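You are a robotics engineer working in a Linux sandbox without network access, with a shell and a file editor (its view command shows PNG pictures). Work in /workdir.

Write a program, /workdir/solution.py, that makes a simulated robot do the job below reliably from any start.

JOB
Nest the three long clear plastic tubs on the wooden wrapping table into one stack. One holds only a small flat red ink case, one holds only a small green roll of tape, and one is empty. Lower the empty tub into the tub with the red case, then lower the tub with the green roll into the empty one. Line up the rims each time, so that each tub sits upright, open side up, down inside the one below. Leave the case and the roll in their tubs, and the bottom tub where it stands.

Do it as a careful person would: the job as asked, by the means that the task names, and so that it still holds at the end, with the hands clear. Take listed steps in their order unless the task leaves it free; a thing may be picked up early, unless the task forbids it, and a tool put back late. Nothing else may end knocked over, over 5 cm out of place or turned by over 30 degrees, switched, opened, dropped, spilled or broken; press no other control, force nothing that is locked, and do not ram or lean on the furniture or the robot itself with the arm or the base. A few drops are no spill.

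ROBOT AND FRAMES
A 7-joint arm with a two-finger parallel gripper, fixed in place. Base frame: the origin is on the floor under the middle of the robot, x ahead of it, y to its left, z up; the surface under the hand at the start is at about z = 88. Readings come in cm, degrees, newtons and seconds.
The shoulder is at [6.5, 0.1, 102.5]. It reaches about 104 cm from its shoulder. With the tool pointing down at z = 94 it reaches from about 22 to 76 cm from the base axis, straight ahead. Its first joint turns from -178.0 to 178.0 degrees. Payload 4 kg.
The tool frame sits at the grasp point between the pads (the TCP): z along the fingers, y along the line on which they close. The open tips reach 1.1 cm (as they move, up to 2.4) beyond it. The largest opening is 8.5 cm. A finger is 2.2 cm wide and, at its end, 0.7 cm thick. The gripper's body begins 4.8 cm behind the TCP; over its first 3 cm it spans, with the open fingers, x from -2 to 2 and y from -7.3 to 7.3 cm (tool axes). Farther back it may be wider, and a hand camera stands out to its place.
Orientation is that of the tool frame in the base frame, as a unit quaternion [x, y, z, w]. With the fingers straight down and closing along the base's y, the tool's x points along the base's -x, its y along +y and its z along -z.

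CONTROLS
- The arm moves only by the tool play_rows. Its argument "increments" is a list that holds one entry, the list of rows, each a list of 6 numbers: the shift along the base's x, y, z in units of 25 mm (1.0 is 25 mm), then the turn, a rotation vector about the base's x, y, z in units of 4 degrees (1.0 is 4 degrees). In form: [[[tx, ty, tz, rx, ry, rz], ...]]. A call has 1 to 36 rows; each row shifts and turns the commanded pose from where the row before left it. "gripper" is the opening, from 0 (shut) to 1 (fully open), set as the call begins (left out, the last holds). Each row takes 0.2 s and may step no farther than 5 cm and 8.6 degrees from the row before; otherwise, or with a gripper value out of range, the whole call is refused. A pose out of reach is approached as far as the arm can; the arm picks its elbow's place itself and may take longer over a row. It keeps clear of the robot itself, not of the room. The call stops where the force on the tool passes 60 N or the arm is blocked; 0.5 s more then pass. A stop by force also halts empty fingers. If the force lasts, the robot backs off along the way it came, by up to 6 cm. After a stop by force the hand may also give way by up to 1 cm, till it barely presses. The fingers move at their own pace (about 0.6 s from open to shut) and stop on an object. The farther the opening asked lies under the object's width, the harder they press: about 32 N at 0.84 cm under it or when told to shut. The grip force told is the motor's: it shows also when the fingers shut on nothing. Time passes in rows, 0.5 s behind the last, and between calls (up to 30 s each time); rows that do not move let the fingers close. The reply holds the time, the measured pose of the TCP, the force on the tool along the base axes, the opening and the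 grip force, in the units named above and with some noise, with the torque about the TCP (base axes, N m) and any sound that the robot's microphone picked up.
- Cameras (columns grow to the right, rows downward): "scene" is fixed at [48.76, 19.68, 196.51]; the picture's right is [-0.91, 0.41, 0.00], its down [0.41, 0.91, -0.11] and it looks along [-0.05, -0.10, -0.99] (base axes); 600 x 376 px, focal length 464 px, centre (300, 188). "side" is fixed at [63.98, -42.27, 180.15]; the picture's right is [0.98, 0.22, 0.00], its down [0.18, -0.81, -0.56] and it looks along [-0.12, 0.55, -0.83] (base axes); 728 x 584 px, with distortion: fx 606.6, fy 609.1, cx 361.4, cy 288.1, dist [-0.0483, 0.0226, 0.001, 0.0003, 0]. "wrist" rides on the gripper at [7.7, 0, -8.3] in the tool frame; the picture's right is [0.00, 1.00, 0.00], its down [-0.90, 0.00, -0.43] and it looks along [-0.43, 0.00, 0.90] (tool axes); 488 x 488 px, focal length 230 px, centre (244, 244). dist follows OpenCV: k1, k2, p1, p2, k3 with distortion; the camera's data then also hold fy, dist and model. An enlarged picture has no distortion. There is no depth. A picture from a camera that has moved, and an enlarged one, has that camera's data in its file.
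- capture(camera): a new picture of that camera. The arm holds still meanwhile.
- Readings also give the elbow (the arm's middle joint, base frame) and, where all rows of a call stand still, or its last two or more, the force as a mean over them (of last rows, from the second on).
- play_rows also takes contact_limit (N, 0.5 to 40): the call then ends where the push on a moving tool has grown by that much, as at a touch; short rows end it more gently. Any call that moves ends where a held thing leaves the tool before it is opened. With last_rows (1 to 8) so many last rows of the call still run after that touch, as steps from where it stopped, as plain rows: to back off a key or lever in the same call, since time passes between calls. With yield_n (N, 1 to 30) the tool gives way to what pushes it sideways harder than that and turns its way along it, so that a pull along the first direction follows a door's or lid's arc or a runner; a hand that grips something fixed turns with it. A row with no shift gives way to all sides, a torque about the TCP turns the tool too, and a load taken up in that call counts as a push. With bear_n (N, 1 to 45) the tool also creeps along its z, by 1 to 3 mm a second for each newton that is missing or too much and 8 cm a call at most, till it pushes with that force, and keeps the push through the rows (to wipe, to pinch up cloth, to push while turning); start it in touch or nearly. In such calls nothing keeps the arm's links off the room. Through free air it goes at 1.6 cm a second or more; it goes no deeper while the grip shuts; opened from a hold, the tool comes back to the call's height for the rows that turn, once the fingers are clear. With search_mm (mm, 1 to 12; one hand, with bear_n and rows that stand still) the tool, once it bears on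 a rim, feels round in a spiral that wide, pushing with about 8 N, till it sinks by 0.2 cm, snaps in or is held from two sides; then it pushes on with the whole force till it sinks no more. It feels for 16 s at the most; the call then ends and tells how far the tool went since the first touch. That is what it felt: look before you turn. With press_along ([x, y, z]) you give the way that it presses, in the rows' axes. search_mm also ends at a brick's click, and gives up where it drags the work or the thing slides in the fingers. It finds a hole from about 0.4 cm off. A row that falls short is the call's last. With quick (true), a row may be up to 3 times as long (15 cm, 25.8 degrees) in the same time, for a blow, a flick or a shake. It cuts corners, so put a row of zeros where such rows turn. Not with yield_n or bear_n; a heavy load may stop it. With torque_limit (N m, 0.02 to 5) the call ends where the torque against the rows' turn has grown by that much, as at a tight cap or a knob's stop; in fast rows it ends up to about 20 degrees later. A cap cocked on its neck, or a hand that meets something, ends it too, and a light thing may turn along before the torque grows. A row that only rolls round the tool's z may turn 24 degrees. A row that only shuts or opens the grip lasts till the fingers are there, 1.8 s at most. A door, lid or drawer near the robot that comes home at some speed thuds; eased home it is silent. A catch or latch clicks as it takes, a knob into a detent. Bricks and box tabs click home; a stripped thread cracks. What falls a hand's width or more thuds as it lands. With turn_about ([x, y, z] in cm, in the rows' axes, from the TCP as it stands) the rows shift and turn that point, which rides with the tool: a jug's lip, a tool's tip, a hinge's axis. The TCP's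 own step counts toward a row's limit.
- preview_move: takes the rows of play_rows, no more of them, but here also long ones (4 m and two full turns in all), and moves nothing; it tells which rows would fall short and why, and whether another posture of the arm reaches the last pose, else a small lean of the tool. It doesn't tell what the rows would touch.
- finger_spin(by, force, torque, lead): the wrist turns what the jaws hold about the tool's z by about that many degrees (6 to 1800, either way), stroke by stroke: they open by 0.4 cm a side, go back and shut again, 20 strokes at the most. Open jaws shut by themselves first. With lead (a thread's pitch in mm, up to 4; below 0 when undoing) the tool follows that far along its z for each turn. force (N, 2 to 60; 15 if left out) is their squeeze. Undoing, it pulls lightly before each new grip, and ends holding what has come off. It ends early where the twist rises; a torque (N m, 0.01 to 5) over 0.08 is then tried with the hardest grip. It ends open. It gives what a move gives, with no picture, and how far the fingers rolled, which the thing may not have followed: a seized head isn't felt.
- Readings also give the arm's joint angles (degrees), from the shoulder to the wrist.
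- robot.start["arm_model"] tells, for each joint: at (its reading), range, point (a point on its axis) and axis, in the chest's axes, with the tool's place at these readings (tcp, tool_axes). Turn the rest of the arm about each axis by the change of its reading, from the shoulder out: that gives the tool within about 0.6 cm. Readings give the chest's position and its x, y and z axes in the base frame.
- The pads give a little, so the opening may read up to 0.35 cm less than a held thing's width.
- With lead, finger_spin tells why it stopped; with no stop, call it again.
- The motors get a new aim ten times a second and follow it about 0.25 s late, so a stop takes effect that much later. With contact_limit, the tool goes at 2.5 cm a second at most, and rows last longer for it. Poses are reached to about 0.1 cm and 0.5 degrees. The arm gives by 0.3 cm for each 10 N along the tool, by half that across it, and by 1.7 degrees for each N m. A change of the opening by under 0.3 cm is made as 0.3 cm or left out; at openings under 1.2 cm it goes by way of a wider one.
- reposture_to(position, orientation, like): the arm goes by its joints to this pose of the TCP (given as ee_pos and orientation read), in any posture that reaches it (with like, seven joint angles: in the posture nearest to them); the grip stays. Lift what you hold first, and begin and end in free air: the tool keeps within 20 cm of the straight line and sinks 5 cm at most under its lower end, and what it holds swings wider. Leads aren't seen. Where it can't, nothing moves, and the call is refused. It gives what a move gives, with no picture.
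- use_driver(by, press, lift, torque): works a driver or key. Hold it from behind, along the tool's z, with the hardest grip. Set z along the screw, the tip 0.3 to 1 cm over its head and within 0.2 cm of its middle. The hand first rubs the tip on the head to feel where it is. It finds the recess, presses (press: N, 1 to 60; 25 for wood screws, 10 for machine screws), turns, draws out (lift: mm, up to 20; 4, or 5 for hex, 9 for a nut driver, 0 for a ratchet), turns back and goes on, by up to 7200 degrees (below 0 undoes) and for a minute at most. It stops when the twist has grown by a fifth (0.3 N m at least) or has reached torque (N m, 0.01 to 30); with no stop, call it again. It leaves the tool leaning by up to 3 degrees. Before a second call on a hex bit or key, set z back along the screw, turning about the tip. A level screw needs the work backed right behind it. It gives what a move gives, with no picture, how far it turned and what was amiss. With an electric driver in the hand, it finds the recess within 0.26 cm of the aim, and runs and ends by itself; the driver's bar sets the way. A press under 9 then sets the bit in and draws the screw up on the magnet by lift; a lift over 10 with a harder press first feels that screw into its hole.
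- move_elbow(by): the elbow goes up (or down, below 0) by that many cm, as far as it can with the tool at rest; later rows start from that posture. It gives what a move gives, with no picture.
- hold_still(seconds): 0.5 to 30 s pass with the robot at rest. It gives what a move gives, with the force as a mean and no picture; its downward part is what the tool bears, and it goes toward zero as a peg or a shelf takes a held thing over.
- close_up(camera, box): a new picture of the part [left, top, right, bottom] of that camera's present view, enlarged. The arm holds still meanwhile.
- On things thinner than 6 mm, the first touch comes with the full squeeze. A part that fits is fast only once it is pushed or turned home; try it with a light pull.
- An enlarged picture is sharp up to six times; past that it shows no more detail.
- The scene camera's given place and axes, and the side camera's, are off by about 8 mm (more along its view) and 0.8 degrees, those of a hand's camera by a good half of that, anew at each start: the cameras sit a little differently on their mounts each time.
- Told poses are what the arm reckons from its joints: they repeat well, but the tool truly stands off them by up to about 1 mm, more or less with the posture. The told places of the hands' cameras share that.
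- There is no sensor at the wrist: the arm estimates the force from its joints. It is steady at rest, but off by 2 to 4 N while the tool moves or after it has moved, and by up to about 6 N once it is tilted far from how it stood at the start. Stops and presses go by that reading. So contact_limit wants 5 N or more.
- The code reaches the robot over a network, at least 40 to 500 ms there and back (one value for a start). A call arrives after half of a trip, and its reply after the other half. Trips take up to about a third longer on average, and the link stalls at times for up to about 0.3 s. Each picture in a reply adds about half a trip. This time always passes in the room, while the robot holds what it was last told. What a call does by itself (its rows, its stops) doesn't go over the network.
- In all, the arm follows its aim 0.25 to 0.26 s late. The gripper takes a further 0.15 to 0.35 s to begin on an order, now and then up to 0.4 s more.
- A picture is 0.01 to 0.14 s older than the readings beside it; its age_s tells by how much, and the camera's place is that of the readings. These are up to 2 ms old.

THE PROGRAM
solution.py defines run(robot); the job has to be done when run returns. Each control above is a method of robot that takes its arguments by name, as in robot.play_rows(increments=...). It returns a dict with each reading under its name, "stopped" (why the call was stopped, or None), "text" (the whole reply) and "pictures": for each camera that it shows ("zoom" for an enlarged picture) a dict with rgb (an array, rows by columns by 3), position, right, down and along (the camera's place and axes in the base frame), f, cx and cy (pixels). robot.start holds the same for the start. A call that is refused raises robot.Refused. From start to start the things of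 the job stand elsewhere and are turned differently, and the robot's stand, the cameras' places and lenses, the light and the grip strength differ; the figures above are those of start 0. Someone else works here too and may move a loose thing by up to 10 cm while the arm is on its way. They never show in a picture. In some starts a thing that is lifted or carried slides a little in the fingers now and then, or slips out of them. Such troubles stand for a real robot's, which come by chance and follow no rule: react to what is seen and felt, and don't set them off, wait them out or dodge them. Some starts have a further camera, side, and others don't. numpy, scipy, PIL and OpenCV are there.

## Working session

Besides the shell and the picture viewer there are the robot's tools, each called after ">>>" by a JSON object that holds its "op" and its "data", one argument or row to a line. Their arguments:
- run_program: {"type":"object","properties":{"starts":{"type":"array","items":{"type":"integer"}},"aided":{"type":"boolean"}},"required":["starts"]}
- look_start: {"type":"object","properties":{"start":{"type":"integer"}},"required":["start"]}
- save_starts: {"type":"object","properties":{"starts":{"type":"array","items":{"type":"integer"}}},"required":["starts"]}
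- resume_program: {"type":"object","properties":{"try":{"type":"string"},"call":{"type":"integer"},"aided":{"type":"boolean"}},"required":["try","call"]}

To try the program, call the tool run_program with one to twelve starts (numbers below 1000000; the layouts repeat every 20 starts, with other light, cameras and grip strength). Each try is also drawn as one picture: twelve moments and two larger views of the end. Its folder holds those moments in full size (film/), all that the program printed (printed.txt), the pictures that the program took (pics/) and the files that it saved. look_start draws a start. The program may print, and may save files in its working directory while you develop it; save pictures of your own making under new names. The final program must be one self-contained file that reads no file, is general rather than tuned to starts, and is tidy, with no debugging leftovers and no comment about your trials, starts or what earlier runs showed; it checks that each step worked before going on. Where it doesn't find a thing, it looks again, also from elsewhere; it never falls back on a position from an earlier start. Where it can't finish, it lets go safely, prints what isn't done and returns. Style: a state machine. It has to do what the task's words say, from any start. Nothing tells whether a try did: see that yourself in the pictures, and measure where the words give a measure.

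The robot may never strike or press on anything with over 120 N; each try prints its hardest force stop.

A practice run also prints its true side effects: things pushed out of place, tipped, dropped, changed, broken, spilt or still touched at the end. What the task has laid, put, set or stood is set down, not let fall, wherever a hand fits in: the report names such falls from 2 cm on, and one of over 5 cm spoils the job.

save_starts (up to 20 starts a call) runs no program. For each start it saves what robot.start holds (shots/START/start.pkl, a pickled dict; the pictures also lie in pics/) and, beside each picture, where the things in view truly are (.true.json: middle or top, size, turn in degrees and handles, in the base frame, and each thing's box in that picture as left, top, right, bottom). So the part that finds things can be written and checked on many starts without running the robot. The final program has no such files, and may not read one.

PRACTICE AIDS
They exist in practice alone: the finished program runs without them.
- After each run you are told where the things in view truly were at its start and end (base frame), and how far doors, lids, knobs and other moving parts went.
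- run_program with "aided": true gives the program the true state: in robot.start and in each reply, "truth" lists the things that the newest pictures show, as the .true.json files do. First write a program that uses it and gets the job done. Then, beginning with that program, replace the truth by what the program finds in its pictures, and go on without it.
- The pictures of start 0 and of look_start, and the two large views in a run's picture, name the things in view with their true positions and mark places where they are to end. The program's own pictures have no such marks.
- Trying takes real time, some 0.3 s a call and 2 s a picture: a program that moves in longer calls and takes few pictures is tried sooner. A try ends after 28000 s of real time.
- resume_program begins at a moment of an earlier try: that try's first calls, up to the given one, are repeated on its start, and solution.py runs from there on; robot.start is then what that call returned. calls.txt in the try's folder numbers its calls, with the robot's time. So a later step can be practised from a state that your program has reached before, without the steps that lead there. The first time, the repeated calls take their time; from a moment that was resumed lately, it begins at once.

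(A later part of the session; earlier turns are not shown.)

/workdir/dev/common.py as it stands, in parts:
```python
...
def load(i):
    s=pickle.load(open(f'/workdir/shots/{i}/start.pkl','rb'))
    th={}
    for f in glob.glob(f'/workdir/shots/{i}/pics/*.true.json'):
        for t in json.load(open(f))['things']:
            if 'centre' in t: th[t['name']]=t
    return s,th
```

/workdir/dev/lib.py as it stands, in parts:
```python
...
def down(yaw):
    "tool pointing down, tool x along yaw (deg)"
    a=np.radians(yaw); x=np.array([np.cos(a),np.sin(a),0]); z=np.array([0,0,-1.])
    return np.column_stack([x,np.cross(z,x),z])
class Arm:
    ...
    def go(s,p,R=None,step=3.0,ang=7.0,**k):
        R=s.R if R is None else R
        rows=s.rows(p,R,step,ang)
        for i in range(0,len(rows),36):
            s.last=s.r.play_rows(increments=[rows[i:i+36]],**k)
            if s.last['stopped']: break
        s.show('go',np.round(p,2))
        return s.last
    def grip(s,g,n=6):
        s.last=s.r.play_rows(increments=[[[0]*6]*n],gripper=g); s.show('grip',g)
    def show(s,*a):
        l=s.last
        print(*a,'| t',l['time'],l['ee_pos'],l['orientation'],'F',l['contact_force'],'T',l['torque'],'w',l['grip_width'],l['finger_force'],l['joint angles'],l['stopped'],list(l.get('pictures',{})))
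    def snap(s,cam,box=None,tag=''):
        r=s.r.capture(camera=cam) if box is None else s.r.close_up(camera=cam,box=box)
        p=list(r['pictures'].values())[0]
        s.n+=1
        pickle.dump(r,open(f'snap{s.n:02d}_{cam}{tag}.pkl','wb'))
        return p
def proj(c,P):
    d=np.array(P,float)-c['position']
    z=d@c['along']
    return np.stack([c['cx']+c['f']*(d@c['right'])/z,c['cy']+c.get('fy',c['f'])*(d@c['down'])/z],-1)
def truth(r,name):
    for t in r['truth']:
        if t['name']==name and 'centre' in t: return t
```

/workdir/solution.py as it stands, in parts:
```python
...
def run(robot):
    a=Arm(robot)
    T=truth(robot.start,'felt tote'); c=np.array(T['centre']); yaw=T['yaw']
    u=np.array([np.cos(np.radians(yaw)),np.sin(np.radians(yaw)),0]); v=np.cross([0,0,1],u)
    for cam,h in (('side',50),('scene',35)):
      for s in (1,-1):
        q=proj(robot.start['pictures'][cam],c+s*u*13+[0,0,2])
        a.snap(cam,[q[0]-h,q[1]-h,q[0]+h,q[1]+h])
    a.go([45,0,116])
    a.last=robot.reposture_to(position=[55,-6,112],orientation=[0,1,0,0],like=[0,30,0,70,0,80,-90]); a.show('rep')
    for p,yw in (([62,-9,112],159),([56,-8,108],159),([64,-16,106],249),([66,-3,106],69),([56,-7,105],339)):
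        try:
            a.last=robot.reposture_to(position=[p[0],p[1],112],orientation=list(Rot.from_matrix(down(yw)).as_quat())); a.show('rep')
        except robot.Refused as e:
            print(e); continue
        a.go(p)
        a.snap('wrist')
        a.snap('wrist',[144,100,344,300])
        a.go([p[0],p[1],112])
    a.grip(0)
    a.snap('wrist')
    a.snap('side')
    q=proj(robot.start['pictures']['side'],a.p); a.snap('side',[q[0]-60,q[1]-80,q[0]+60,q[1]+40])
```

View /workdir/dev/a.png

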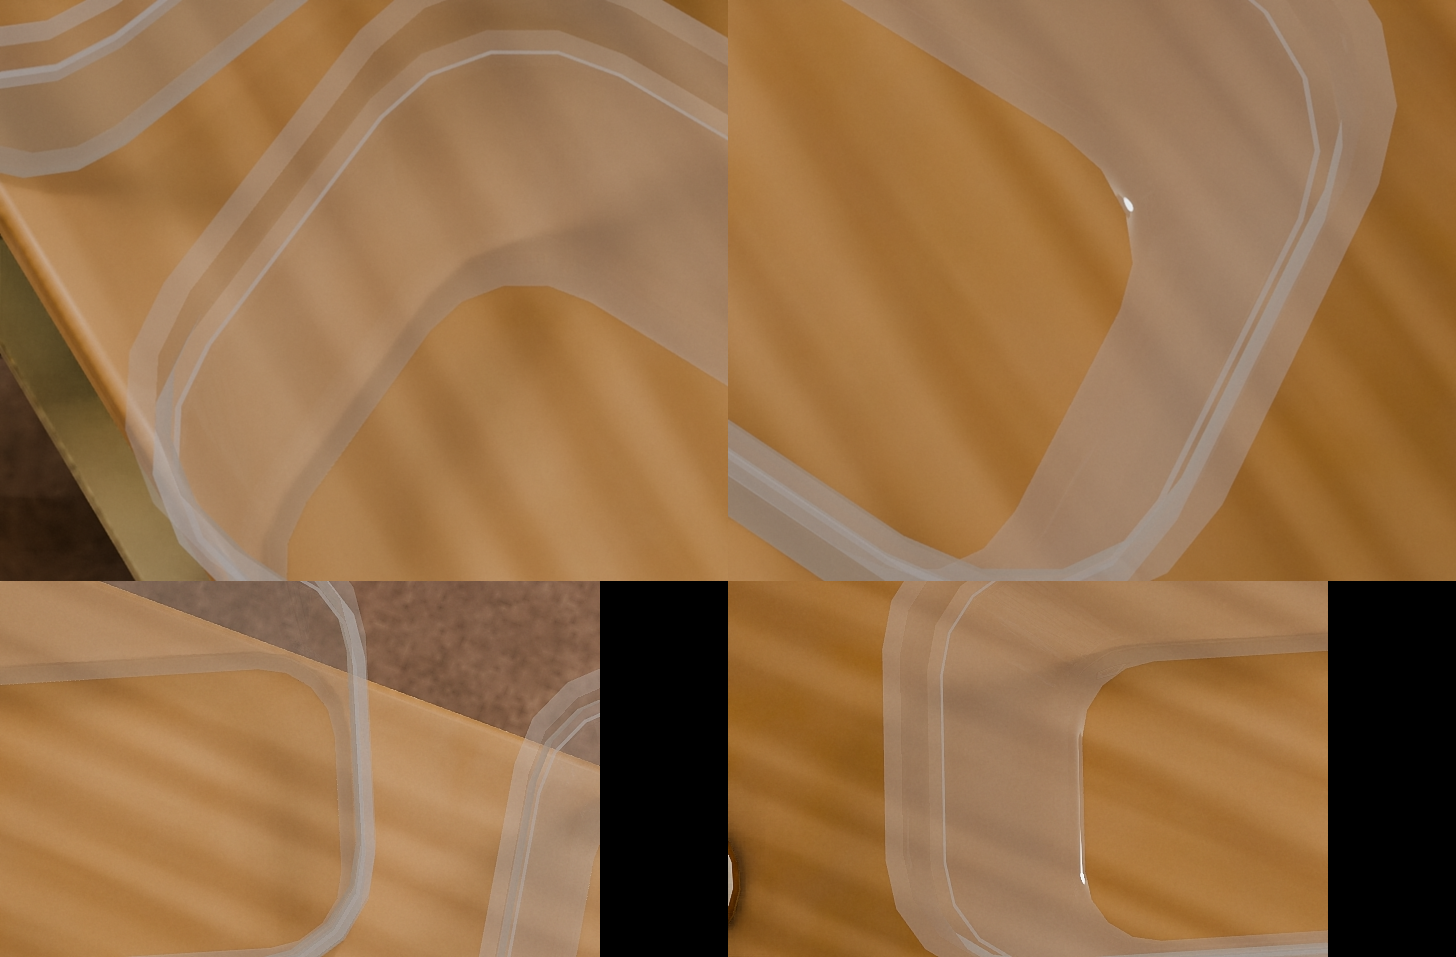

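View /workdir/dev/b.png

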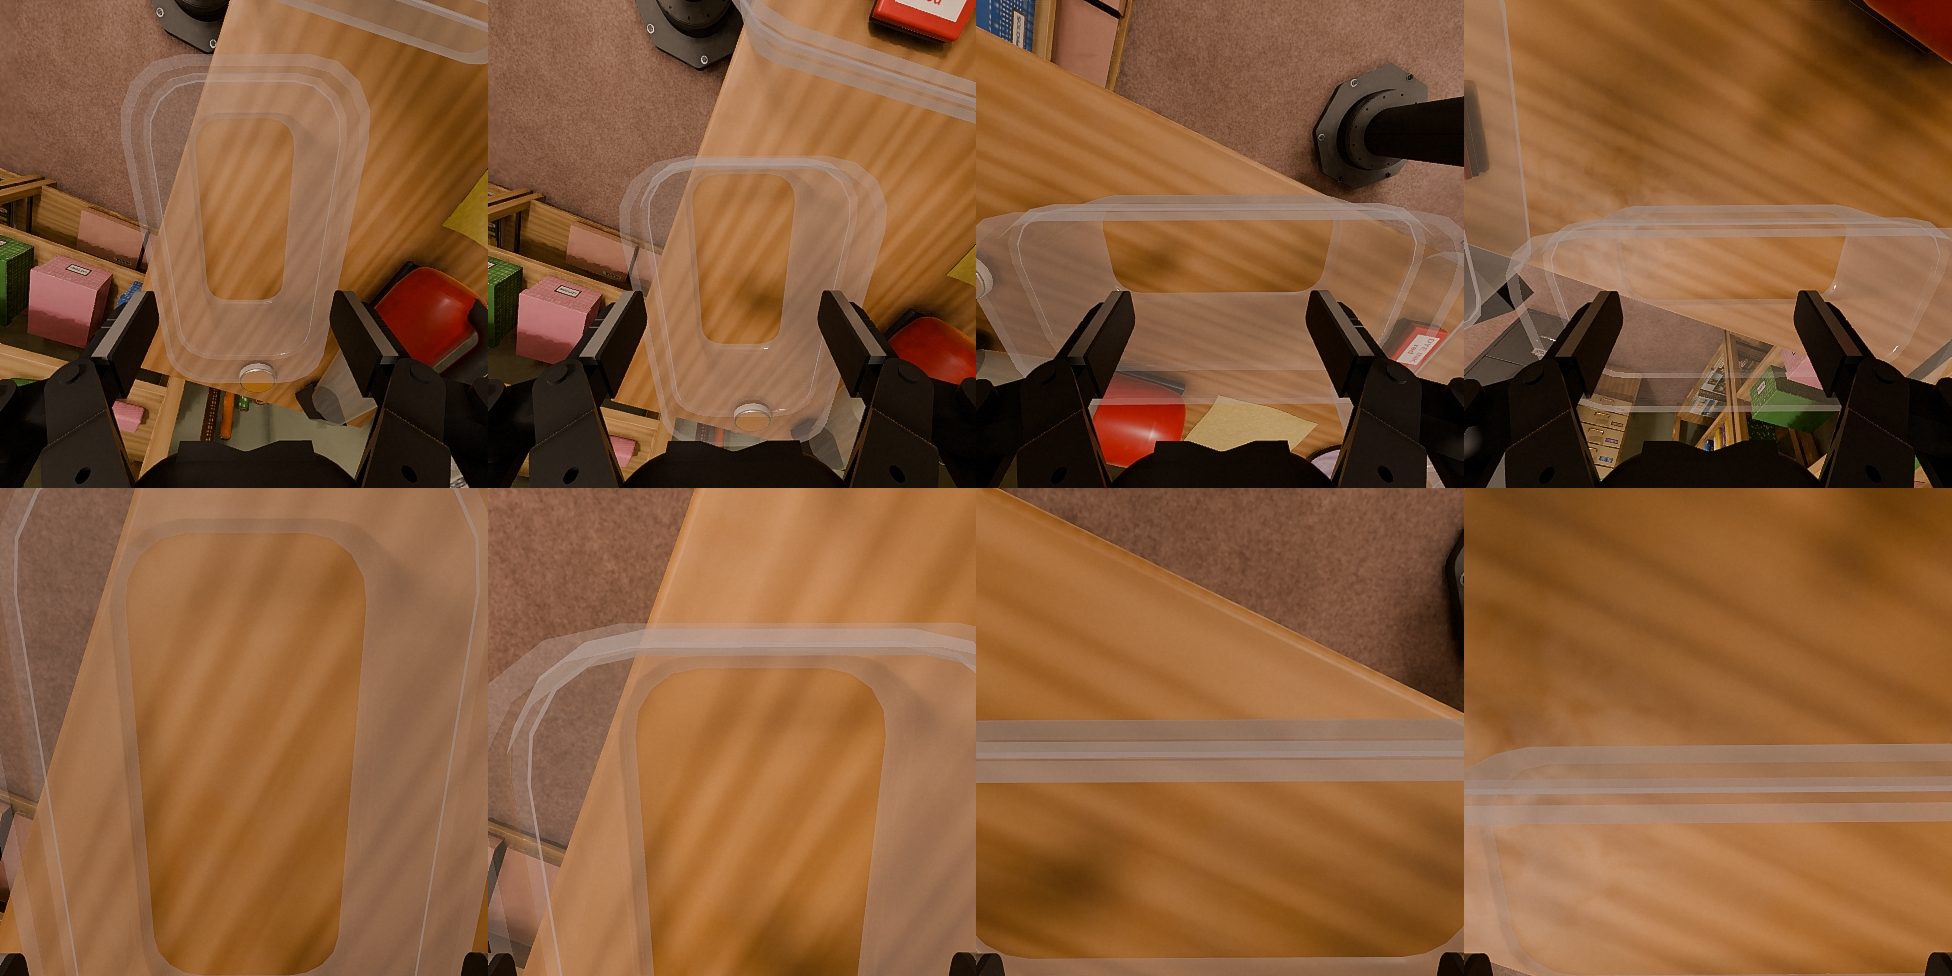

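View /workdir/dev/c.png

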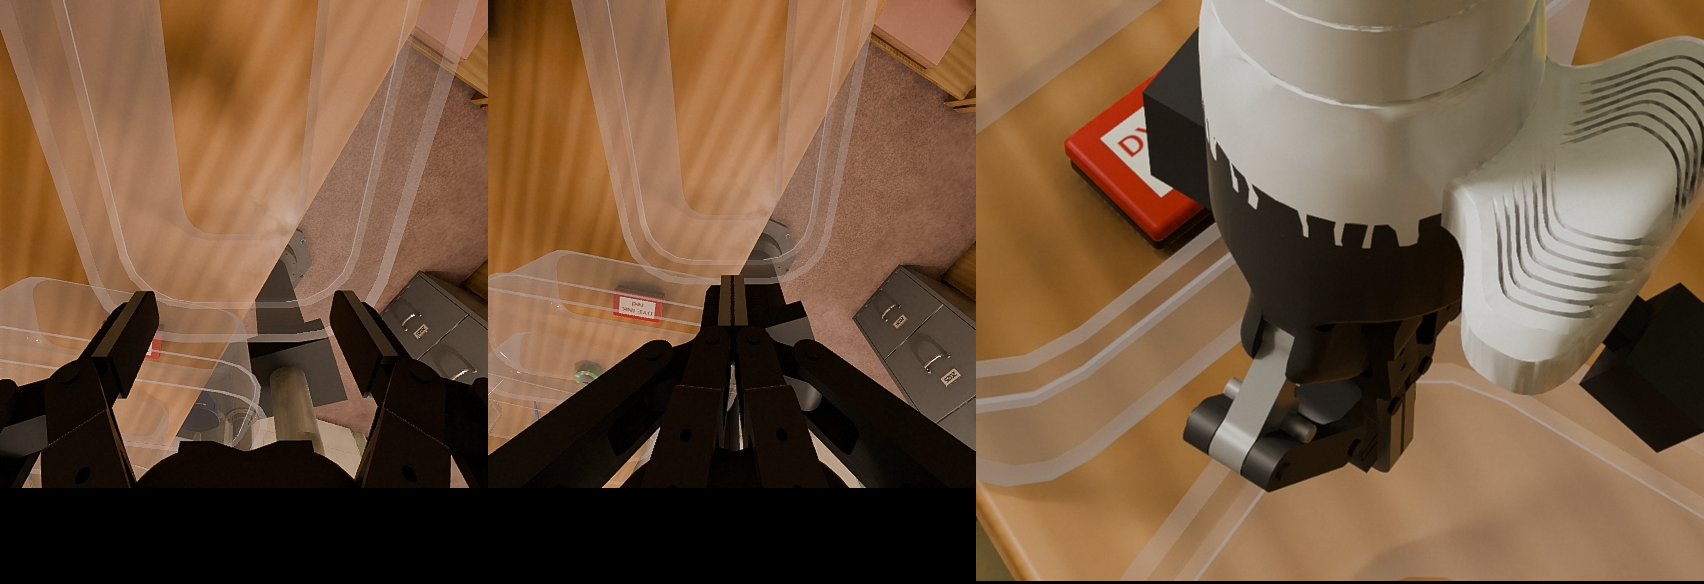

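```bash
cd /workdir; cat > dev/prof.py <<'E'
import sys;sys.path.insert(0,'dev')
from lib import *
import glob,json
from scipy.ndimage import map_coordinates,gaussian_filter1d
c=np.array([66.3,-10.5,88]);yaw=159
u=np.array([np.cos(np.radians(yaw)),np.sin(np.radians(yaw)),0]); v=np.cross([0,0,1],u)
S=60
canvas=np.full((16*S,14*S,3),255,np.uint8)
for f in sorted(glob.glob('runs/003_start0/pics/*.json'))+sorted(glob.glob('runs/002_start0/pics/*.json')):
    cam={k:np.array(x) if isinstance(x,list) else x for k,x in json.load(open(f)).items()}
    if cam['position'][2]>130 or '000' in f: continue
    im=cv2.imread(f[:-4]+'png').astype(float)
    g=im[...,0]
    for name,(n,t,half,L) in {'+v':(v,u,8.5,6),'-v':(-v,u,8.5,6),'+u':(u,v,16,2.5),'-u':(-u,v,16,2.5)}.items():
        o=np.arange(-9,2,0.02); s=np.linspace(-L,L,40)
        P=c+(half+o)[:,None,None]*n+s[None,:,None]*t+[0,0,13]
        q=proj(cam,P)
        ok=(q.min(-1)>0)&(q.max(-1)<487)&((P-cam['position'])@cam['along']>1)
        val=map_coordinates(g,[q[...,1],q[...,0]],order=1); val[~ok]=np.nan
        if ok.mean()<.6: continue
        import warnings; warnings.simplefilter('ignore')
        pr=np.nanmedian(val,1)
        d=np.gradient(gaussian_filter1d(np.nan_to_num(pr),1.5))
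        pk=[(round(o[i],2),round(d[i]*5,1)) for i in range(2,len(o)-2) if abs(d[i])>=abs(d[i-1]) and abs(d[i])>abs(d[i+1]) and abs(d[i])>.7 and ok[i].mean()>.5]
        cp=cam['position']-c
        print(f[5:8],f[-14:-5],name,'cam',round(cp@n-half,2),round(cp[2]-13,2),[(float(a),float(b)) for a,b in pk])
E
python3 dev/prof.py
```

```text
003 010_wrist +v cam -8.38 19.35 [(-5.3, -3.7), (-4.52, 18.5), (-4.02, 5.5), (-1.14, 17.6), (-0.98, -11.5), (-0.54, -11.3), (0.4, 12.1), (0.86, 3.6), (1.1, -33.4), (1.2, -24.3), (1.3, 5.3), (1.36, -19.6), (1.5, -7.5), (1.56, 4.4), (1.66, 6.9), (1.82, 11.6)]
003 010_wrist -v cam -8.62 19.35 [(-4.84, 19.3), (-1.38, 18.0), (-1.26, -15.9), (0.46, 4.9), (0.6, -6.4), (0.88, -33.1)]
003 010_wrist +u cam -3.65 19.35 [(-2.56, 12.5), (-2.16, 9.9), (-0.3, 19.6), (-0.16, -10.1), (0.22, -15.4), (0.6, 15.9), (1.26, -14.0)]
003 010_wrist -u cam -28.35 19.35 [(-4.32, 6.8), (-4.16, -5.5), (-3.46, -11.2), (-2.94, 3.8), (-2.34, 17.1), (-2.14, 19.4), (-1.96, -15.4), (-1.78, -24.2), (-1.64, 16.2), (-1.56, 12.1), (-1.38, -20.7), (-1.14, -5.0), (0.94, -23.2), (1.74, 4.3), (1.92, 3.6)]
003 /011_zoom +v cam -8.38 19.35 [(-4.54, 38.1), (-4.02, 8.0), (-1.14, 35.1), (-1.04, -24.7), (-0.58, -15.6), (0.16, 4.1), (0.38, 17.3)]
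003 /011_zoom -v cam -8.62 19.35 [(-4.78, 35.3), (-1.34, 34.1), (-1.24, -31.2), (-0.8, -5.1), (0.2, 5.3)]
003 /011_zoom +u cam -3.65 19.35 [(-2.56, 18.1), (-2.18, 7.9), (-1.4, -100.7)]
003 016_wrist +v cam -7.07 15.27 [(-1.2, 21.6), (-1.06, -13.3), (-0.64, -12.7), (0.38, 16.9), (1.1, -28.1)]
003 016_wrist -v cam -9.93 15.27 [(-1.84, 19.4), (-1.7, -14.8), (-1.26, -7.9), (-0.96, -9.0), (-0.8, -11.9), (-0.56, 3.6), (-0.12, 6.6), (-0.02, -32.4), (0.08, 20.2), (0.16, -14.4), (0.32, -27.0), (0.42, 21.0), (0.5, -25.3), (0.6, 5.6), (0.68, -6.3)]
003 016_wrist +u cam 2.25 15.27 [(-0.0, 14.0), (0.3, 18.4), (0.5, 17.1), (0.68, -6.7), (0.98, -18.8), (1.1, -16.9)]
003 016_wrist -u cam -34.25 15.27 [(-7.8, 4.8), (-7.62, 3.6), (-7.22, 25.6), (-7.0, 7.1), (-6.9, 4.7), (-6.62, -9.5), (-6.48, -12.0), (-6.34, 11.0), (-6.08, -14.2), (-5.14, -10.8), (1.14, -15.9), (1.24, -14.2), (1.38, -13.2), (1.48, -14.6), (1.64, 4.3), (1.9, -19.3)]
003 /017_zoom +u cam 2.26 15.3 [(-0.74, 3.8), (-0.12, 4.5), (-0.0, 20.6), (0.32, 30.2), (0.54, 26.7), (0.66, -9.7), (0.98, -27.1), (1.12, -27.6)]
003 022_wrist +v cam 5.11 13.23 [(-4.94, -32.7), (0.42, 34.6), (0.94, -10.1), (1.06, 22.6), (1.2, -12.4), (1.44, -19.9)]
003 022_wrist -v cam -22.11 13.23 [(-3.78, -12.6), (0.18, 9.1), (1.1, -17.3), (1.58, 3.6), (1.76, 15.7), (1.92, 15.3)]
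003 022_wrist +u cam -15.65 13.23 [(-8.86, -57.4), (-6.42, 4.3), (-5.86, 13.5), (-5.72, 17.8), (-5.62, 14.2), (-5.52, 11.2), (-2.94, 15.4), (-2.82, -9.8), (-2.3, -28.1), (-0.96, 6.9), (-0.8, 3.6), (-0.28, 5.6), (0.46, 19.5), (1.34, -20.0)]
003 022_wrist -u cam -16.35 13.23 [(-6.42, 9.8), (-6.32, 20.5), (-6.2, 4.0), (-5.16, 8.7), (-5.02, 16.8), (-3.18, 12.2), (-3.06, -10.6), (-2.54, -15.6), (0.34, 9.5), (1.24, -53.3)]
003 /023_zoom +v cam 5.11 13.22 [(-5.64, 84.9), (-5.0, -49.8), (0.4, 52.7), (0.94, -16.8), (1.02, 36.8), (1.18, -14.6), (1.44, -29.7), (1.52, 7.9), (1.94, -24.6)]
003 028_wrist +v cam -23.05 13.26 [(-8.08, -4.4), (-7.58, 4.2), (-5.12, -4.4), (-4.96, 4.4), (-4.8, 4.7), (-4.44, 11.1), (-3.8, -26.6), (-3.12, -4.2), (-2.6, -3.9), (-2.36, 3.9), (0.12, 14.6), (0.26, 13.4), (1.08, -8.8), (1.24, -25.0)]
003 028_wrist -v cam 6.05 13.26 [(-8.92, 4.4), (-5.0, -5.4), (-4.54, -22.1), (-4.08, 3.9), (-3.88, 5.5), (0.3, 23.4), (0.84, -22.8), (1.12, 33.7), (1.28, -12.9), (1.52, -16.9), (1.88, 10.3)]
003 028_wrist +u cam -12.92 13.26 [(-5.54, -48.1), (-2.14, 11.6), (-1.98, 4.3), (-1.0, 3.9), (-0.7, 23.4), (0.58, 29.0), (1.26, 4.5), (1.4, -43.8), (1.56, 3.7)]
003 028_wrist -u cam -19.08 13.26 [(-8.6, 5.1), (-8.48, 9.6), (-8.38, 6.3), (-7.14, 30.8), (-7.02, 33.5), (-3.16, -14.6), (-0.3, -9.7)]
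003 034_wrist +v cam -8.13 12.28 [(-8.88, 4.9), (-7.74, 4.4), (-7.48, 5.7), (-7.24, 7.0), (-6.6, -3.6), (-5.98, -4.1), (-5.64, -3.6), (-5.2, 28.8), (-4.92, -4.1), (-4.74, 9.3), (-4.06, -5.6), (-1.66, 36.0), (-1.58, -25.7), (-1.14, -22.6), (-0.34, 7.1), (-0.2, -5.4), (-0.1, 6.1), (0.34, 21.0), (1.02, 3.7), (1.12, -38.2), (1.38, -3.7), (1.54, 5.8), (1.62, -6.3), (1.9, 4.2)]
003 034_wrist -v cam -8.87 12.28 [(-8.12, -4.9), (-7.9, -4.9), (-7.82, -4.0), (-7.22, 4.0), (-7.06, 5.7), (-6.9, 5.1), (-5.74, -4.7), (-5.52, 35.3), (-5.36, -4.0), (-1.84, 35.0), (-1.74, -28.4), (-1.3, -18.8), (0.32, 11.5), (1.1, -55.2)]
003 034_wrist +u cam -12.76 12.28 [(-7.6, 7.8), (-7.2, 5.4), (-4.26, -4.9), (-3.96, -4.4), (-2.94, 4.0), (-2.66, 15.5), (-2.52, -4.8), (-2.04, -23.3), (0.28, 26.1), (0.46, -3.7), (1.1, -24.2)]
003 039_wrist +v cam -8.08 19.31 [(-4.56, 21.3), (-4.12, -4.4), (-3.98, 9.3), (-1.22, 23.8), (-1.1, -15.5), (-0.66, -14.7), (0.28, 18.4), (0.98, -27.7)]
003 039_wrist -v cam -8.92 19.31 [(-4.78, 32.7), (-1.28, 25.3), (-1.16, -20.6), (-0.72, -7.7), (0.3, 8.1), (1.02, -35.0)]
003 039_wrist +u cam -12.68 19.31 [(-6.44, 8.1), (-5.94, 9.0), (-1.88, 8.7), (-1.34, -18.0), (-0.18, -50.4), (0.02, -3.5), (0.16, 36.5), (0.3, -6.0), (0.76, 9.7), (0.88, -49.1), (1.74, -4.4), (1.9, -10.1)]
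002 009_wrist +v cam -5.5 19.23 [(-3.34, 24.6), (-2.86, 4.0), (-0.68, 21.5), (-0.54, -13.7), (-0.12, -14.1), (0.46, 16.6), (1.14, -27.0)]
002 009_wrist -v cam -11.5 19.23 [(-6.02, 24.3), (-1.86, 21.2), (-1.72, -19.7), (-1.26, -5.8), (0.08, 6.2), (0.84, -37.1), (1.46, -4.0)]
002 009_wrist +u cam -4.15 19.23 [(-2.76, 38.5), (-0.38, 41.1), (-0.26, -26.6), (0.04, 6.7), (0.14, -24.7), (0.58, 22.1), (1.24, -33.0)]
002 009_wrist -u cam -27.85 19.23 [(-3.42, -10.1), (-2.66, 5.6), (-2.2, 35.9), (-2.02, 4.5), (-1.76, -9.8), (-1.54, 6.6), (-1.42, 11.3), (-1.3, -23.2), (-1.24, -23.2), (1.04, -21.7)]
002 /010_zoom +v cam -5.49 19.25 [(-3.36, 32.9), (-2.86, 5.9), (-0.88, 3.9), (-0.7, 28.9), (-0.58, -19.5), (-0.14, -15.8), (0.44, 19.8), (1.12, -31.0)]
002 /010_zoom -v cam -11.51 19.25 [(-5.98, 28.7), (-1.8, 33.5), (-1.7, -27.2), (-1.22, -8.7), (0.14, 7.7), (0.88, -49.7), (1.42, 4.0), (1.56, -6.0)]
002 /010_zoom +u cam -4.13 19.25 [(-2.76, 41.0), (-0.36, 43.5), (-0.26, -30.4), (0.08, 8.2), (0.16, -29.1), (0.6, 23.0), (1.26, -35.4)]
002 013_wrist +v cam 17.46 16.56 [(0.66, 13.9), (1.04, -10.8)]
002 013_wrist -v cam -34.46 16.56 [(-5.34, -10.9), (-5.24, -10.9), (-0.54, 4.8), (-0.38, 7.0), (0.64, -16.7), (0.9, -9.2)]
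002 013_wrist +u cam 3.69 16.56 [(0.52, 14.2), (0.62, 13.8), (0.8, 4.3), (1.16, -29.3)]
002 013_wrist -u cam -35.69 16.56 [(-7.16, 3.9), (-5.5, -4.2), (-2.58, -4.6), (-0.24, 4.4), (0.74, -17.4), (0.94, -15.9)]
002 /014_zoom +v cam 17.47 16.55 [(-0.64, -4.7), (0.56, 26.3), (0.96, -20.9)]
002 /014_zoom -v cam -34.47 16.55 [(-6.88, -4.1), (-6.02, 4.5), (-5.9, 3.5), (-5.18, -24.6), (-0.3, 12.3), (0.78, -31.7)]
002 /014_zoom +u cam 3.69 16.55 []
002 /014_zoom -u cam -35.69 16.55 [(-7.02, 4.9), (-5.34, -5.1), (-2.6, -7.4), (-0.2, 7.9), (0.12, -3.7), (0.6, 5.0), (0.88, -28.2), (0.96, -30.9)]
```

```bash
cd /workdir; cat >> dev/lib.py <<'E'
def unit(yaw): return np.array([np.cos(np.radians(yaw)),np.sin(np.radians(yaw)),0])
def quat(R): return [float(x) for x in Rot.from_matrix(R).as_quat()]
def zoomat(a,cam,P,h):
    q=proj(a.r.start['pictures'][cam],P); H,W=a.r.start['pictures'][cam]['rgb'].shape[:2]
    return a.snap(cam,[max(0,q[0]-h),max(0,q[1]-h),min(W,q[0]+h),min(H,q[1]+h)])
def tell(a,names=('felt tote','scrap tote','lace tote')):
    r=a.r.capture(camera='scene')
    for n in names:
        t=truth(r,n)
        if t: print('   ',n,t['centre'],t['yaw'],t['tilt'],t['foot_top_z'])
    return r
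E
cat dev/lib.py > solution.py; cat >> solution.py <<'E'
def run(robot):
    a=Arm(robot)
    T=truth(robot.start,'felt tote'); c=np.array(T['centre']); yaw=T['yaw']
    u=unit(yaw); v=unit(yaw+90)
    g=c+v*8.6; R=down(yaw+180)
    a.last=robot.reposture_to(position=[g[0],g[1],108],orientation=quat(R)); a.show('rep')
    a.grip(0.45)
    a.go([g[0],g[1],101.2],R,step=1,contact_limit=10)
    a.snap('wrist')
    a.grip(0,8)
    a.snap('wrist'); tell(a,['felt tote']); zoomat(a,'side',a.p,50)
    for dz in (2,5,9):
        a.go([g[0],g[1],101.2+dz],R,step=1)
        a.last=robot.hold_still(seconds=1);a.show('hold')
        tell(a,['felt tote'])
    a.snap('wrist'); zoomat(a,'side',a.p,50); a.snap('side')
    a.last=robot.hold_still(seconds=5);a.show('hold');tell(a,['felt tote'])
E
```

```text
(no output)
```

>>> {"op": "run_program", "data": {
  "starts": [0],
  "aided": true
}}

```text
start 0: the program ran to its end; ended at 35 s after 22 calls; force stops 0; side effects: felt tote is still touched; picture: runs/004_start0/film.png
truly, at the start (base frame, cm): felt tote middle [66.3, -10.5, 94.5], turned 159.0 degrees; scrap tote top [44.8, 13.6, 88.5], turned 56.0 degrees; lace tote middle [32.5, 32.5, 94.5], turned -135.0 degrees; felt tote top [66.3, -10.5, 88.5], turned 159.0 degrees; scrap tote middle [44.8, 13.6, 94.5], turned 56.0 degrees; ink case middle [44.8, 13.6, 89.4], turned 56.0 degrees; paper tape roll middle [32.5, 32.5, 89.3], turned -135.0 degrees
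truly, at the end (base frame, cm): felt tote middle [66.0, -11.3, 102.8], turned 159.0 degrees; scrap tote top [44.8, 13.6, 88.5], turned 56.0 degrees; lace tote middle [32.5, 32.5, 94.5], turned -135.0 degrees; felt tote top [65.8, -11.8, 96.8], turned 159.0 degrees; hand vacuum power button middle [90.2, 6.7, 103.2], slid to -0.0 (shut 0.0, open 0.2); open varnish tin middle [97.6, -19.8, 89.1], turned 135.0 degrees; hand vacuum middle [95.9, 1.0, 95.6], turned 135.0 degrees; scrap tote middle [44.8, 13.6, 94.5], turned 56.0 degrees; ink case middle [44.8, 13.6, 89.4], turned 56.0 degrees
truly, parts that move: hand vacuum power button slides from 0 (shut) to 2 (open) mm: -0 at the start, -0 to -0 on the way, -0 at the end
rep | t 8.8 [63.27, -18.52, 107.97] [0.984, -0.181, 0.001, 0.001] F [0.1, 1.0, 0.6] T [-0.16, 0.29, -0.01] w 8.52 0.1 [-15.0, 44.0, 9.8, 34.6, -6.8, 101.6, -0.1] None []
grip 0.45 | t 11.4 [63.24, -18.55, 107.97] [0.984, -0.181, 0.001, 0.001] F [-0.1, 0.9, 0.7] T [-0.22, 0.16, -0.02] w 3.83 0.1 [-15.1, 44.0, 9.8, 34.7, -6.8, 101.5, 0.0] None []
go [ 63.22 -18.53 101.2 ] | t 14.8 [63.22, -18.51, 101.18] [0.983, -0.185, 0.0, 0.001] F [-1.0, 1.6, 0.0] T [-0.29, 0.04, 0.12] w 3.83 0.1 [-14.2, 43.0, 9.6, 49.3, -6.4, 88.2, 0.2] None []
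grip 0 | t 17.9 [63.2, -18.52, 101.25] [0.983, -0.183, 0.003, -0.009] F [0.9, 2.0, 1.1] T [0.47, 0.03, -0.01] w 0.48 30.1 [-15.0, 42.8, 9.1, 49.4, -7.3, 88.1, 0.8] None []
    felt tote [66.2, -10.9, 94.5] 159.0 0 [88.0, 101.0]
go [ 63.22 -18.53 103.2 ] | t 20.4 [63.24, -18.55, 103.2] [0.983, -0.183, -0.003, 0.01] F [-0.2, 1.6, -4.0] T [-0.48, 0.21, -0.18] w 0.4 29.3 [-13.8, 43.2, 10.0, 45.1, -5.6, 92.3, -0.2] None []
hold | t 22.0 [63.25, -18.55, 103.2] [0.983, -0.183, -0.003, 0.01] F [0.0, 1.7, -3.9] T [-0.49, 0.22, -0.2] w 0.4 28.7 [-13.8, 43.2, 10.0, 45.1, -5.6, 92.3, -0.2] None []
    felt tote [66.0, -11.5, 95.6] 159.0 6 [88.2, 103.0]
go [ 63.22 -18.53 106.2 ] | t 23.6 [63.19, -18.51, 106.2] [0.983, -0.183, -0.001, -0.001] F [-0.1, 0.4, -3.6] T [-0.22, 0.2, -0.22] w 0.4 28.6 [-15.0, 43.4, 9.5, 39.1, -6.7, 97.9, -0.1] None []
hold | t 25.3 [63.21, -18.5, 106.21] [0.983, -0.183, -0.001, -0.001] F [-0.3, 0.5, -3.6] T [-0.23, 0.16, -0.21] w 0.4 29.1 [-15.0, 43.4, 9.5, 39.0, -6.8, 97.9, -0.1] None []
    felt tote [66.0, -11.3, 98.8] 159.0 5 [91.6, 106.1]
go [ 63.22 -18.53 110.2 ] | t 26.9 [63.27, -18.51, 110.2] [0.983, -0.183, -0.001, -0.001] F [0.6, 1.2, -3.9] T [-0.39, 0.39, -0.06] w 0.4 28.6 [-15.9, 45.7, 9.5, 27.0, -7.3, 107.6, -0.8] None []
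hold | t 28.5 [63.26, -18.49, 110.23] [0.983, -0.183, 0.0, -0.001] F [0.3, 1.5, -3.5] T [-0.42, 0.35, -0.06] w 0.4 28.8 [-15.9, 45.7, 9.5, 27.1, -7.3, 107.6, -0.8] None []
    felt tote [66.0, -11.3, 102.8] 159.0 5 [95.6, 110.1]
hold | t 35.0 [63.26, -18.5, 110.23] [0.983, -0.183, -0.001, -0.001] F [0.5, 1.3, -3.6] T [-0.4, 0.37, -0.05] w 0.4 28.2 [-15.9, 45.7, 9.5, 27.1, -7.3, 107.6, -0.8] None []
    felt tote [66.0, -11.3, 102.8] 159.0 5 [95.5, 110.1]
```

```bash
cd /workdir; cat > dev/mont.py <<'E'
import cv2,glob,numpy as np,sys
def mont(files,out,W=1950,scale=1):
    ims=[]
    for f in files:
        a=cv2.imread(f) if isinstance(f,str) else f
        if scale!=1: a=cv2.resize(a,None,fx=scale,fy=scale,interpolation=cv2.INTER_AREA)
        if isinstance(f,str): cv2.putText(a,f.split('/')[-1],(4,14),0,.5,(0,255,255),1)
        ims.append(a)
    rows=[[]]
    for a in ims:
        if sum(b.shape[1] for b in rows[-1])+a.shape[1]>W+5 and rows[-1]: rows.append([])
        rows[-1].append(a)
    H=sum(max(b.shape[0] for b in r) for r in rows); WW=max(sum(b.shape[1] for b in r) for r in rows)
    o=np.zeros((H,WW,3),np.uint8);y=0
    for r in rows:
        x=0
        for b in r: o[y:y+b.shape[0],x:x+b.shape[1]]=b;x+=b.shape[1]
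        y+=max(b.shape[0] for b in r)
    cv2.imwrite(out,o)
if __name__=='__main__':
    mont(sys.argv[2:],'/workdir/dev/a.png',scale=float(sys.argv[1]))
E
python3 dev/mont.py 1 $(ls runs/004_start0/pics/*{wrist,zoom}.png | grep -v 000_)
```

```text
(no output)
```

View /workdir/dev/a.png

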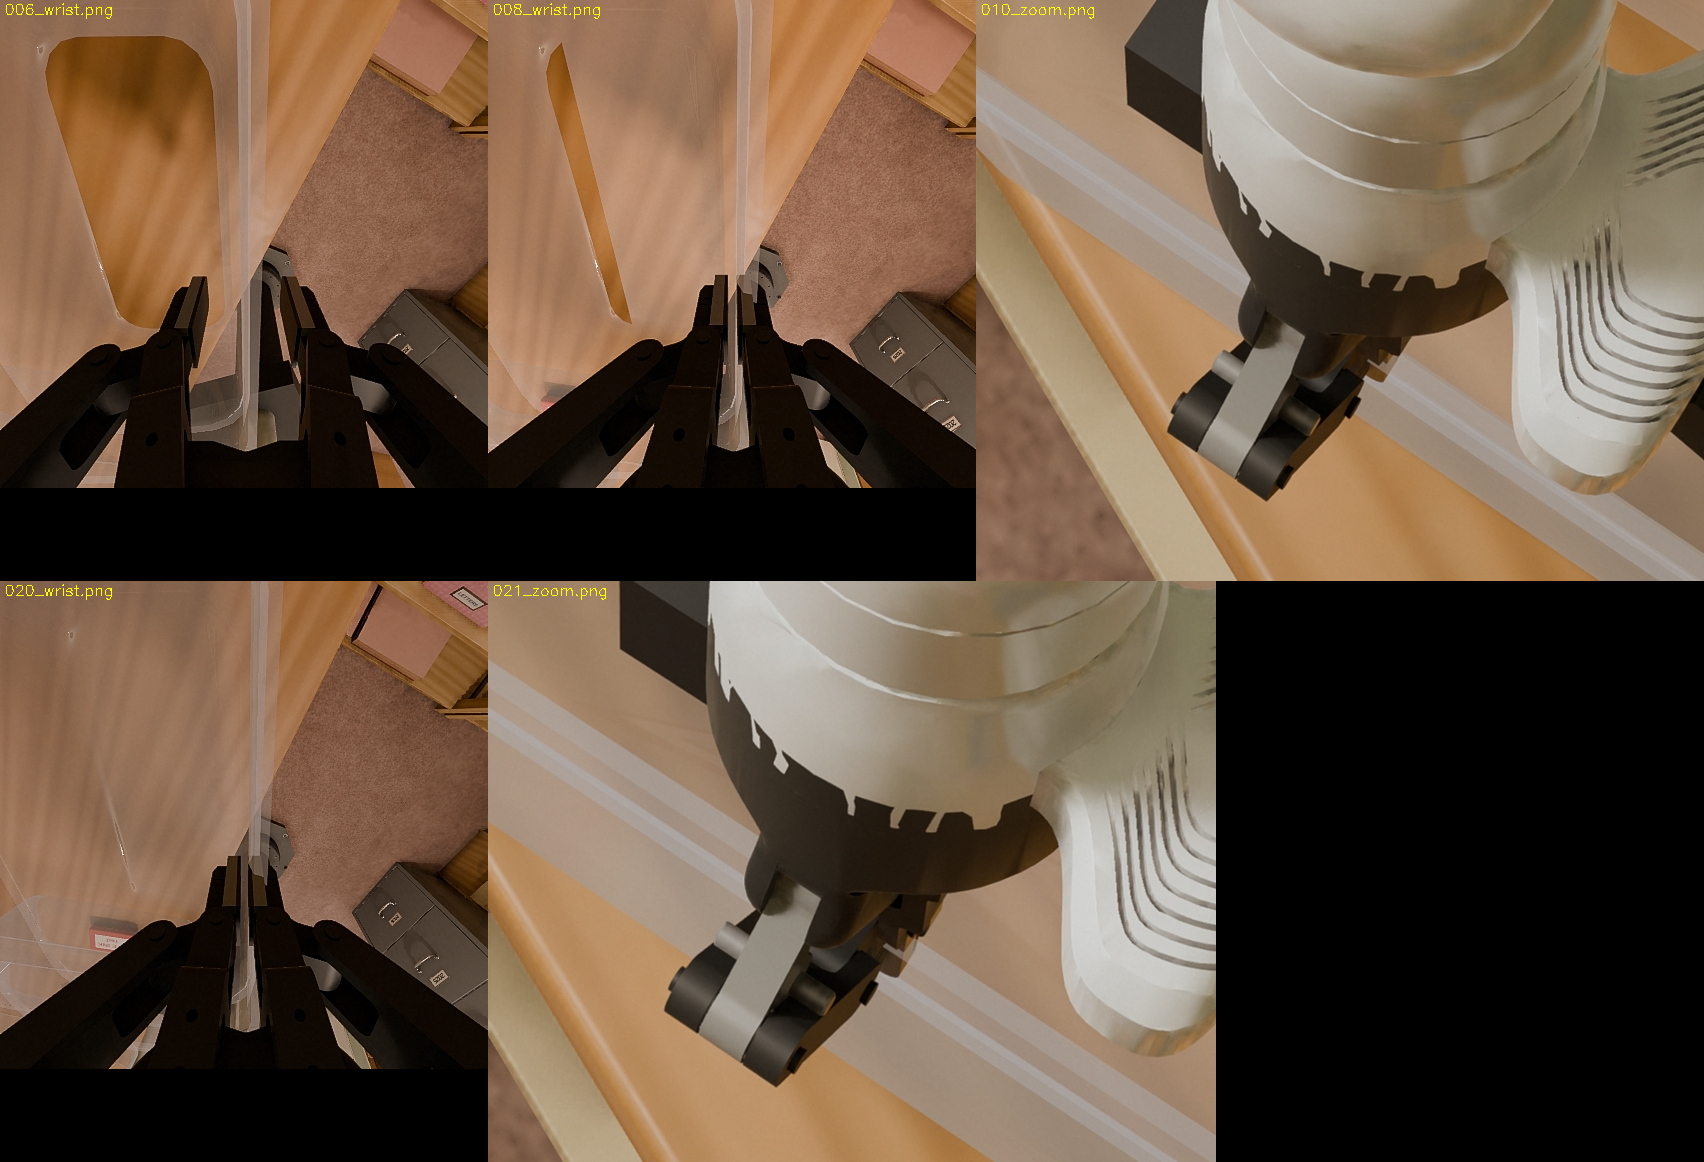

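```bash
cd /workdir; cat dev/lib.py > solution.py; cat >> solution.py <<'E'
def pose(c,yaw,side,z,lean=5):
    u=unit(yaw); n=unit(yaw+90)*side
    R=Rot.from_rotvec(np.radians(lean)*np.cross([0,0,1],n)).as_matrix()@down(yaw)
    return np.r_[(np.array(c)+n*8.25)[:2],z],R
def run(robot):
    a=Arm(robot)
    B=truth(robot.start,'scrap tote')
    for name,flip,side,byaw,top in (('felt tote',180,-1,0,101),('lace tote',180,1,0,104)):
        T=truth(robot.start,name); c=np.array(T['centre']); yaw=T['yaw']+flip
        g,R=pose(c,yaw,side,101.2)
        if name=='felt tote': a.last=robot.reposture_to(position=[g[0],g[1],108],orientation=quat(R)); a.show('rep')
        else:
            a.go([g[0],g[1],112],R); a.go([g[0],g[1],106],R)
        a.grip(0.35)
        a.go(g,R,step=1,contact_limit=10)
        a.grip(0,8)
        tell(a,[name])
        a.go(g+[0,0,4],R,step=1); tell(a,[name])
        b,Rb=pose(B['centre'],B['yaw']+byaw,side,top+16)
        if name=='felt tote': a.go(g+[-4,0,11],R,step=2); a.go(g+[-10,0,16],R,step=2)
        else: a.go([g[0],g[1],top+16],R,step=2)
        tell(a,[name])
        a.go(b,Rb,step=2,ang=5)
        tell(a); a.snap('wrist')
        for dz in (-5,-8,-10,-11,-12,-13,-14,-15):
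            r=a.go(b+[0,0,dz],Rb,step=.5,contact_limit=7)
            tell(a,[name,'scrap tote'])
            if r['stopped']: break
        a.snap('wrist'); zoomat(a,'side',a.p,90)
        a.grip(0.25); tell(a)
        a.go(a.p+[0,0,8],step=1.5); tell(a)
        a.snap('wrist'); zoomat(a,'side',B['centre'],110)
E
```

```text
(no output)
```

>>> {"op": "run_program", "data": {
  "starts": [0],
  "aided": true
}}

```text
start 0: the program ran to its end; ended at 73 s after 56 calls; force stops 0; side effects: none; picture: runs/005_start0/film.png
truly, at the start (base frame, cm): felt tote middle [66.3, -10.5, 94.5], turned 159.0 degrees; scrap tote top [44.8, 13.6, 88.5], turned 56.0 degrees; lace tote middle [32.5, 32.5, 94.5], turned -135.0 degrees; felt tote top [66.3, -10.5, 88.5], turned 159.0 degrees; scrap tote middle [44.8, 13.6, 94.5], turned 56.0 degrees; ink case middle [44.8, 13.6, 89.4], turned 56.0 degrees; paper tape roll middle [32.5, 32.5, 89.3], turned -135.0 degrees
truly, at the end (base frame, cm): felt tote middle [44.8, 13.6, 99.9], turned -124.0 degrees; scrap tote top [44.8, 13.6, 88.5], turned 56.0 degrees; lace tote middle [44.8, 13.6, 105.4], turned -124.0 degrees; felt tote top [44.8, 13.6, 93.9], turned -124.0 degrees; paper tape roll middle [44.8, 13.6, 100.2], turned -124.0 degrees; scrap tote middle [44.8, 13.6, 94.5], turned 56.0 degrees; ink case middle [44.8, 13.6, 89.4], turned 56.0 degrees; fuse packet middle [68.5, 43.9, 118.2], turned 36.0 degrees; fuses drawer middle [70.3, 45.7, 118.7], slid to 0.0 (shut 0.0, open 10.5); key rings drawer middle [65.2, 50.8, 118.7], slid to 0.0 (shut 0.0, open 10.5); washers drawer middle [70.3, 45.7, 123.3], slid to 0.0 (shut 0.0, open 10.5); screws drawer middle [65.2, 50.8, 123.3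], slid to -0.0 (shut 0.0, open 10.5); screw eyes drawer middle [70.3, 45.7, 114.1], slid to 0.0 (shut 0.0, open 10.5); knobs drawer middle [65.2, 50.8, 114.1], slid to 0.0 (shut 0.0, open 10.5); glue stick middle [12.0, 38.9, 92.8], turned 135.0 degrees; felt pads drawer middle [60.1, 55.9, 118.7], slid to 0.0 (shut 0.0, open 10.5)
truly, parts that move: hand vacuum power button slides from 0 (shut) to 2 (open) mm: -0 at the start, -0 to -0 on the way, -0 at the end; ear wires drawer slides from 0 (shut) to 105 (open) mm: 0 at the start, 0 to 0 on the way, 0 at the end; wire drawer slides from 0 (shut) to 105 (open) mm: -0 at the start, -0 to -0 on the way, -0 at the end; wood beads drawer slides from 0 (shut) to 105 (open) mm: 0 at the start, 0 to 0 on the way, 0 at the end; pom poms drawer slides from 0 (shut) to 105 (open) mm: 0 at the start, 0 to 0 on the way, 0 at the end; hearts drawer slides from 0 (shut) to 105 (open) mm: -0 at the start, -0 to -0 on the way, -0 at the end; cable ties drawer slides from 0 (shut) to 105 (open) mm: 0 at the start, 0 to 0 on the way, 0 at the end; springs drawer slides from 0 (shut) to 105 (open) mm: -0 at the start, -0 to -0 on the way, -0 at the end
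.16, 0.35, -0.06] w 0.4 28.7 [47.8, 21.2, -25.0, 81.5, 13.2, 82.0, -28.7] None []
    lace tote [32.5, 32.4, 98.5] -135.0 1 [91.7, 105.2]
go [ 26.67  38.33 120.  ] | t 57.3 [26.63, 38.29, 120.03] [0.923, 0.381, 0.016, 0.042] F [-0.5, 3.0, -4.5] T [-0.31, 0.18, -0.18] w 0.4 28.9 [51.4, 21.5, -24.6, 53.4, 14.0, 109.0, -25.4] None []
    lace tote [32.5, 32.4, 113.3] -135.0 0 [106.7, 119.9]
go [ 37.96  18.21 120.  ] | t 60.6 [37.98, 18.2, 119.94] [0.883, 0.467, 0.023, 0.037] F [-0.6, 1.1, -3.7] T [-0.12, 0.28, -0.05] w 0.4 29.2 [19.3, 7.2, -16.8, 71.1, 6.8, 99.9, 21.1] None []
    felt tote [44.7, 13.5, 100.0] -124.0 0 [93.4, 106.5]
    scrap tote [44.7, 13.5, 94.5] 56.0 0 [88.0, 101.0]
    lace tote [44.8, 13.6, 113.2] -124.0 0 [106.7, 119.8]
go [ 37.96  18.21 115.  ] | t 63.8 [37.97, 18.25, 115.05] [0.881, 0.471, 0.023, 0.038] F [-0.2, 0.7, -1.5] T [0.02, 0.36, 0.02] w 0.4 28.8 [18.8, 6.3, -16.8, 81.1, 6.5, 90.7, 21.1] None []
    lace tote [44.9, 13.6, 108.4] -124.0 0 [101.8, 114.9]
    scrap tote [44.7, 13.5, 94.5] 56.0 0 [88.0, 101.0]
go [ 37.96  18.21 112.  ] | t 66.0 [37.88, 18.19, 112.15] [0.881, 0.471, 0.022, 0.038] F [-2.5, 1.6, 1.4] T [-0.01, 0.22, -0.03] w 0.4 29.1 [18.6, 6.3, -16.8, 86.5, 6.4, 85.6, 20.7] None []
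    lace tote [44.8, 13.6, 105.4] -124.0 0 [98.9, 112.0]
    scrap tote [44.7, 13.6, 94.5] 56.0 0 [88.0, 101.0]
go [ 37.96  18.21 110.  ] | t 67.4 [37.85, 18.21, 112.05] [0.881, 0.471, 0.022, 0.038] F [-2.3, 2.5, -2.6] T [-0.19, 0.1, -0.08] w 0.4 28.3 [18.6, 6.3, -16.9, 86.6, 6.5, 85.4, 20.6] stopped in row 3: the force on the tool changed by as much as was asked; the commanded pose now lies on the row's line, as far along as the tool got []
    lace tote [44.8, 13.5, 105.4] -124.0 0 [98.8, 111.9]
    scrap tote [44.8, 13.5, 94.5] 56.0 0 [88.0, 101.1]
grip 0.25 | t 70.6 [37.97, 18.15, 112.06] [0.881, 0.472, 0.019, 0.04] F [-0.6, 1.1, -0.3] T [-0.16, 0.11, -0.11] w 2.08 0.1 [18.8, 6.7, -16.9, 86.1, 6.8, 86.0, 20.4] None []
    felt tote [44.8, 13.6, 99.9] -124.0 0 [93.4, 106.4]
    scrap tote [44.8, 13.6, 94.5] 56.0 0 [88.0, 101.0]
    lace tote [44.8, 13.6, 105.4] -124.0 0 [98.8, 111.9]
go [ 37.97  18.15 120.06] | t 72.6 [37.92, 18.15, 120.11] [0.88, 0.472, 0.019, 0.04] F [-0.6, 0.6, -1.2] T [-0.16, 0.0, -0.18] w 2.08 0.1 [19.6, 7.6, -17.0, 70.4, 7.2, 100.8, 21.5] None []
    felt tote [44.8, 13.6, 99.9] -124.0 0 [93.4, 106.4]
    scrap tote [44.8, 13.6, 94.5] 56.0 0 [88.0, 101.0]
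    lace tote [44.8, 13.6, 105.4] -124.0 0 [98.8, 111.9]
```

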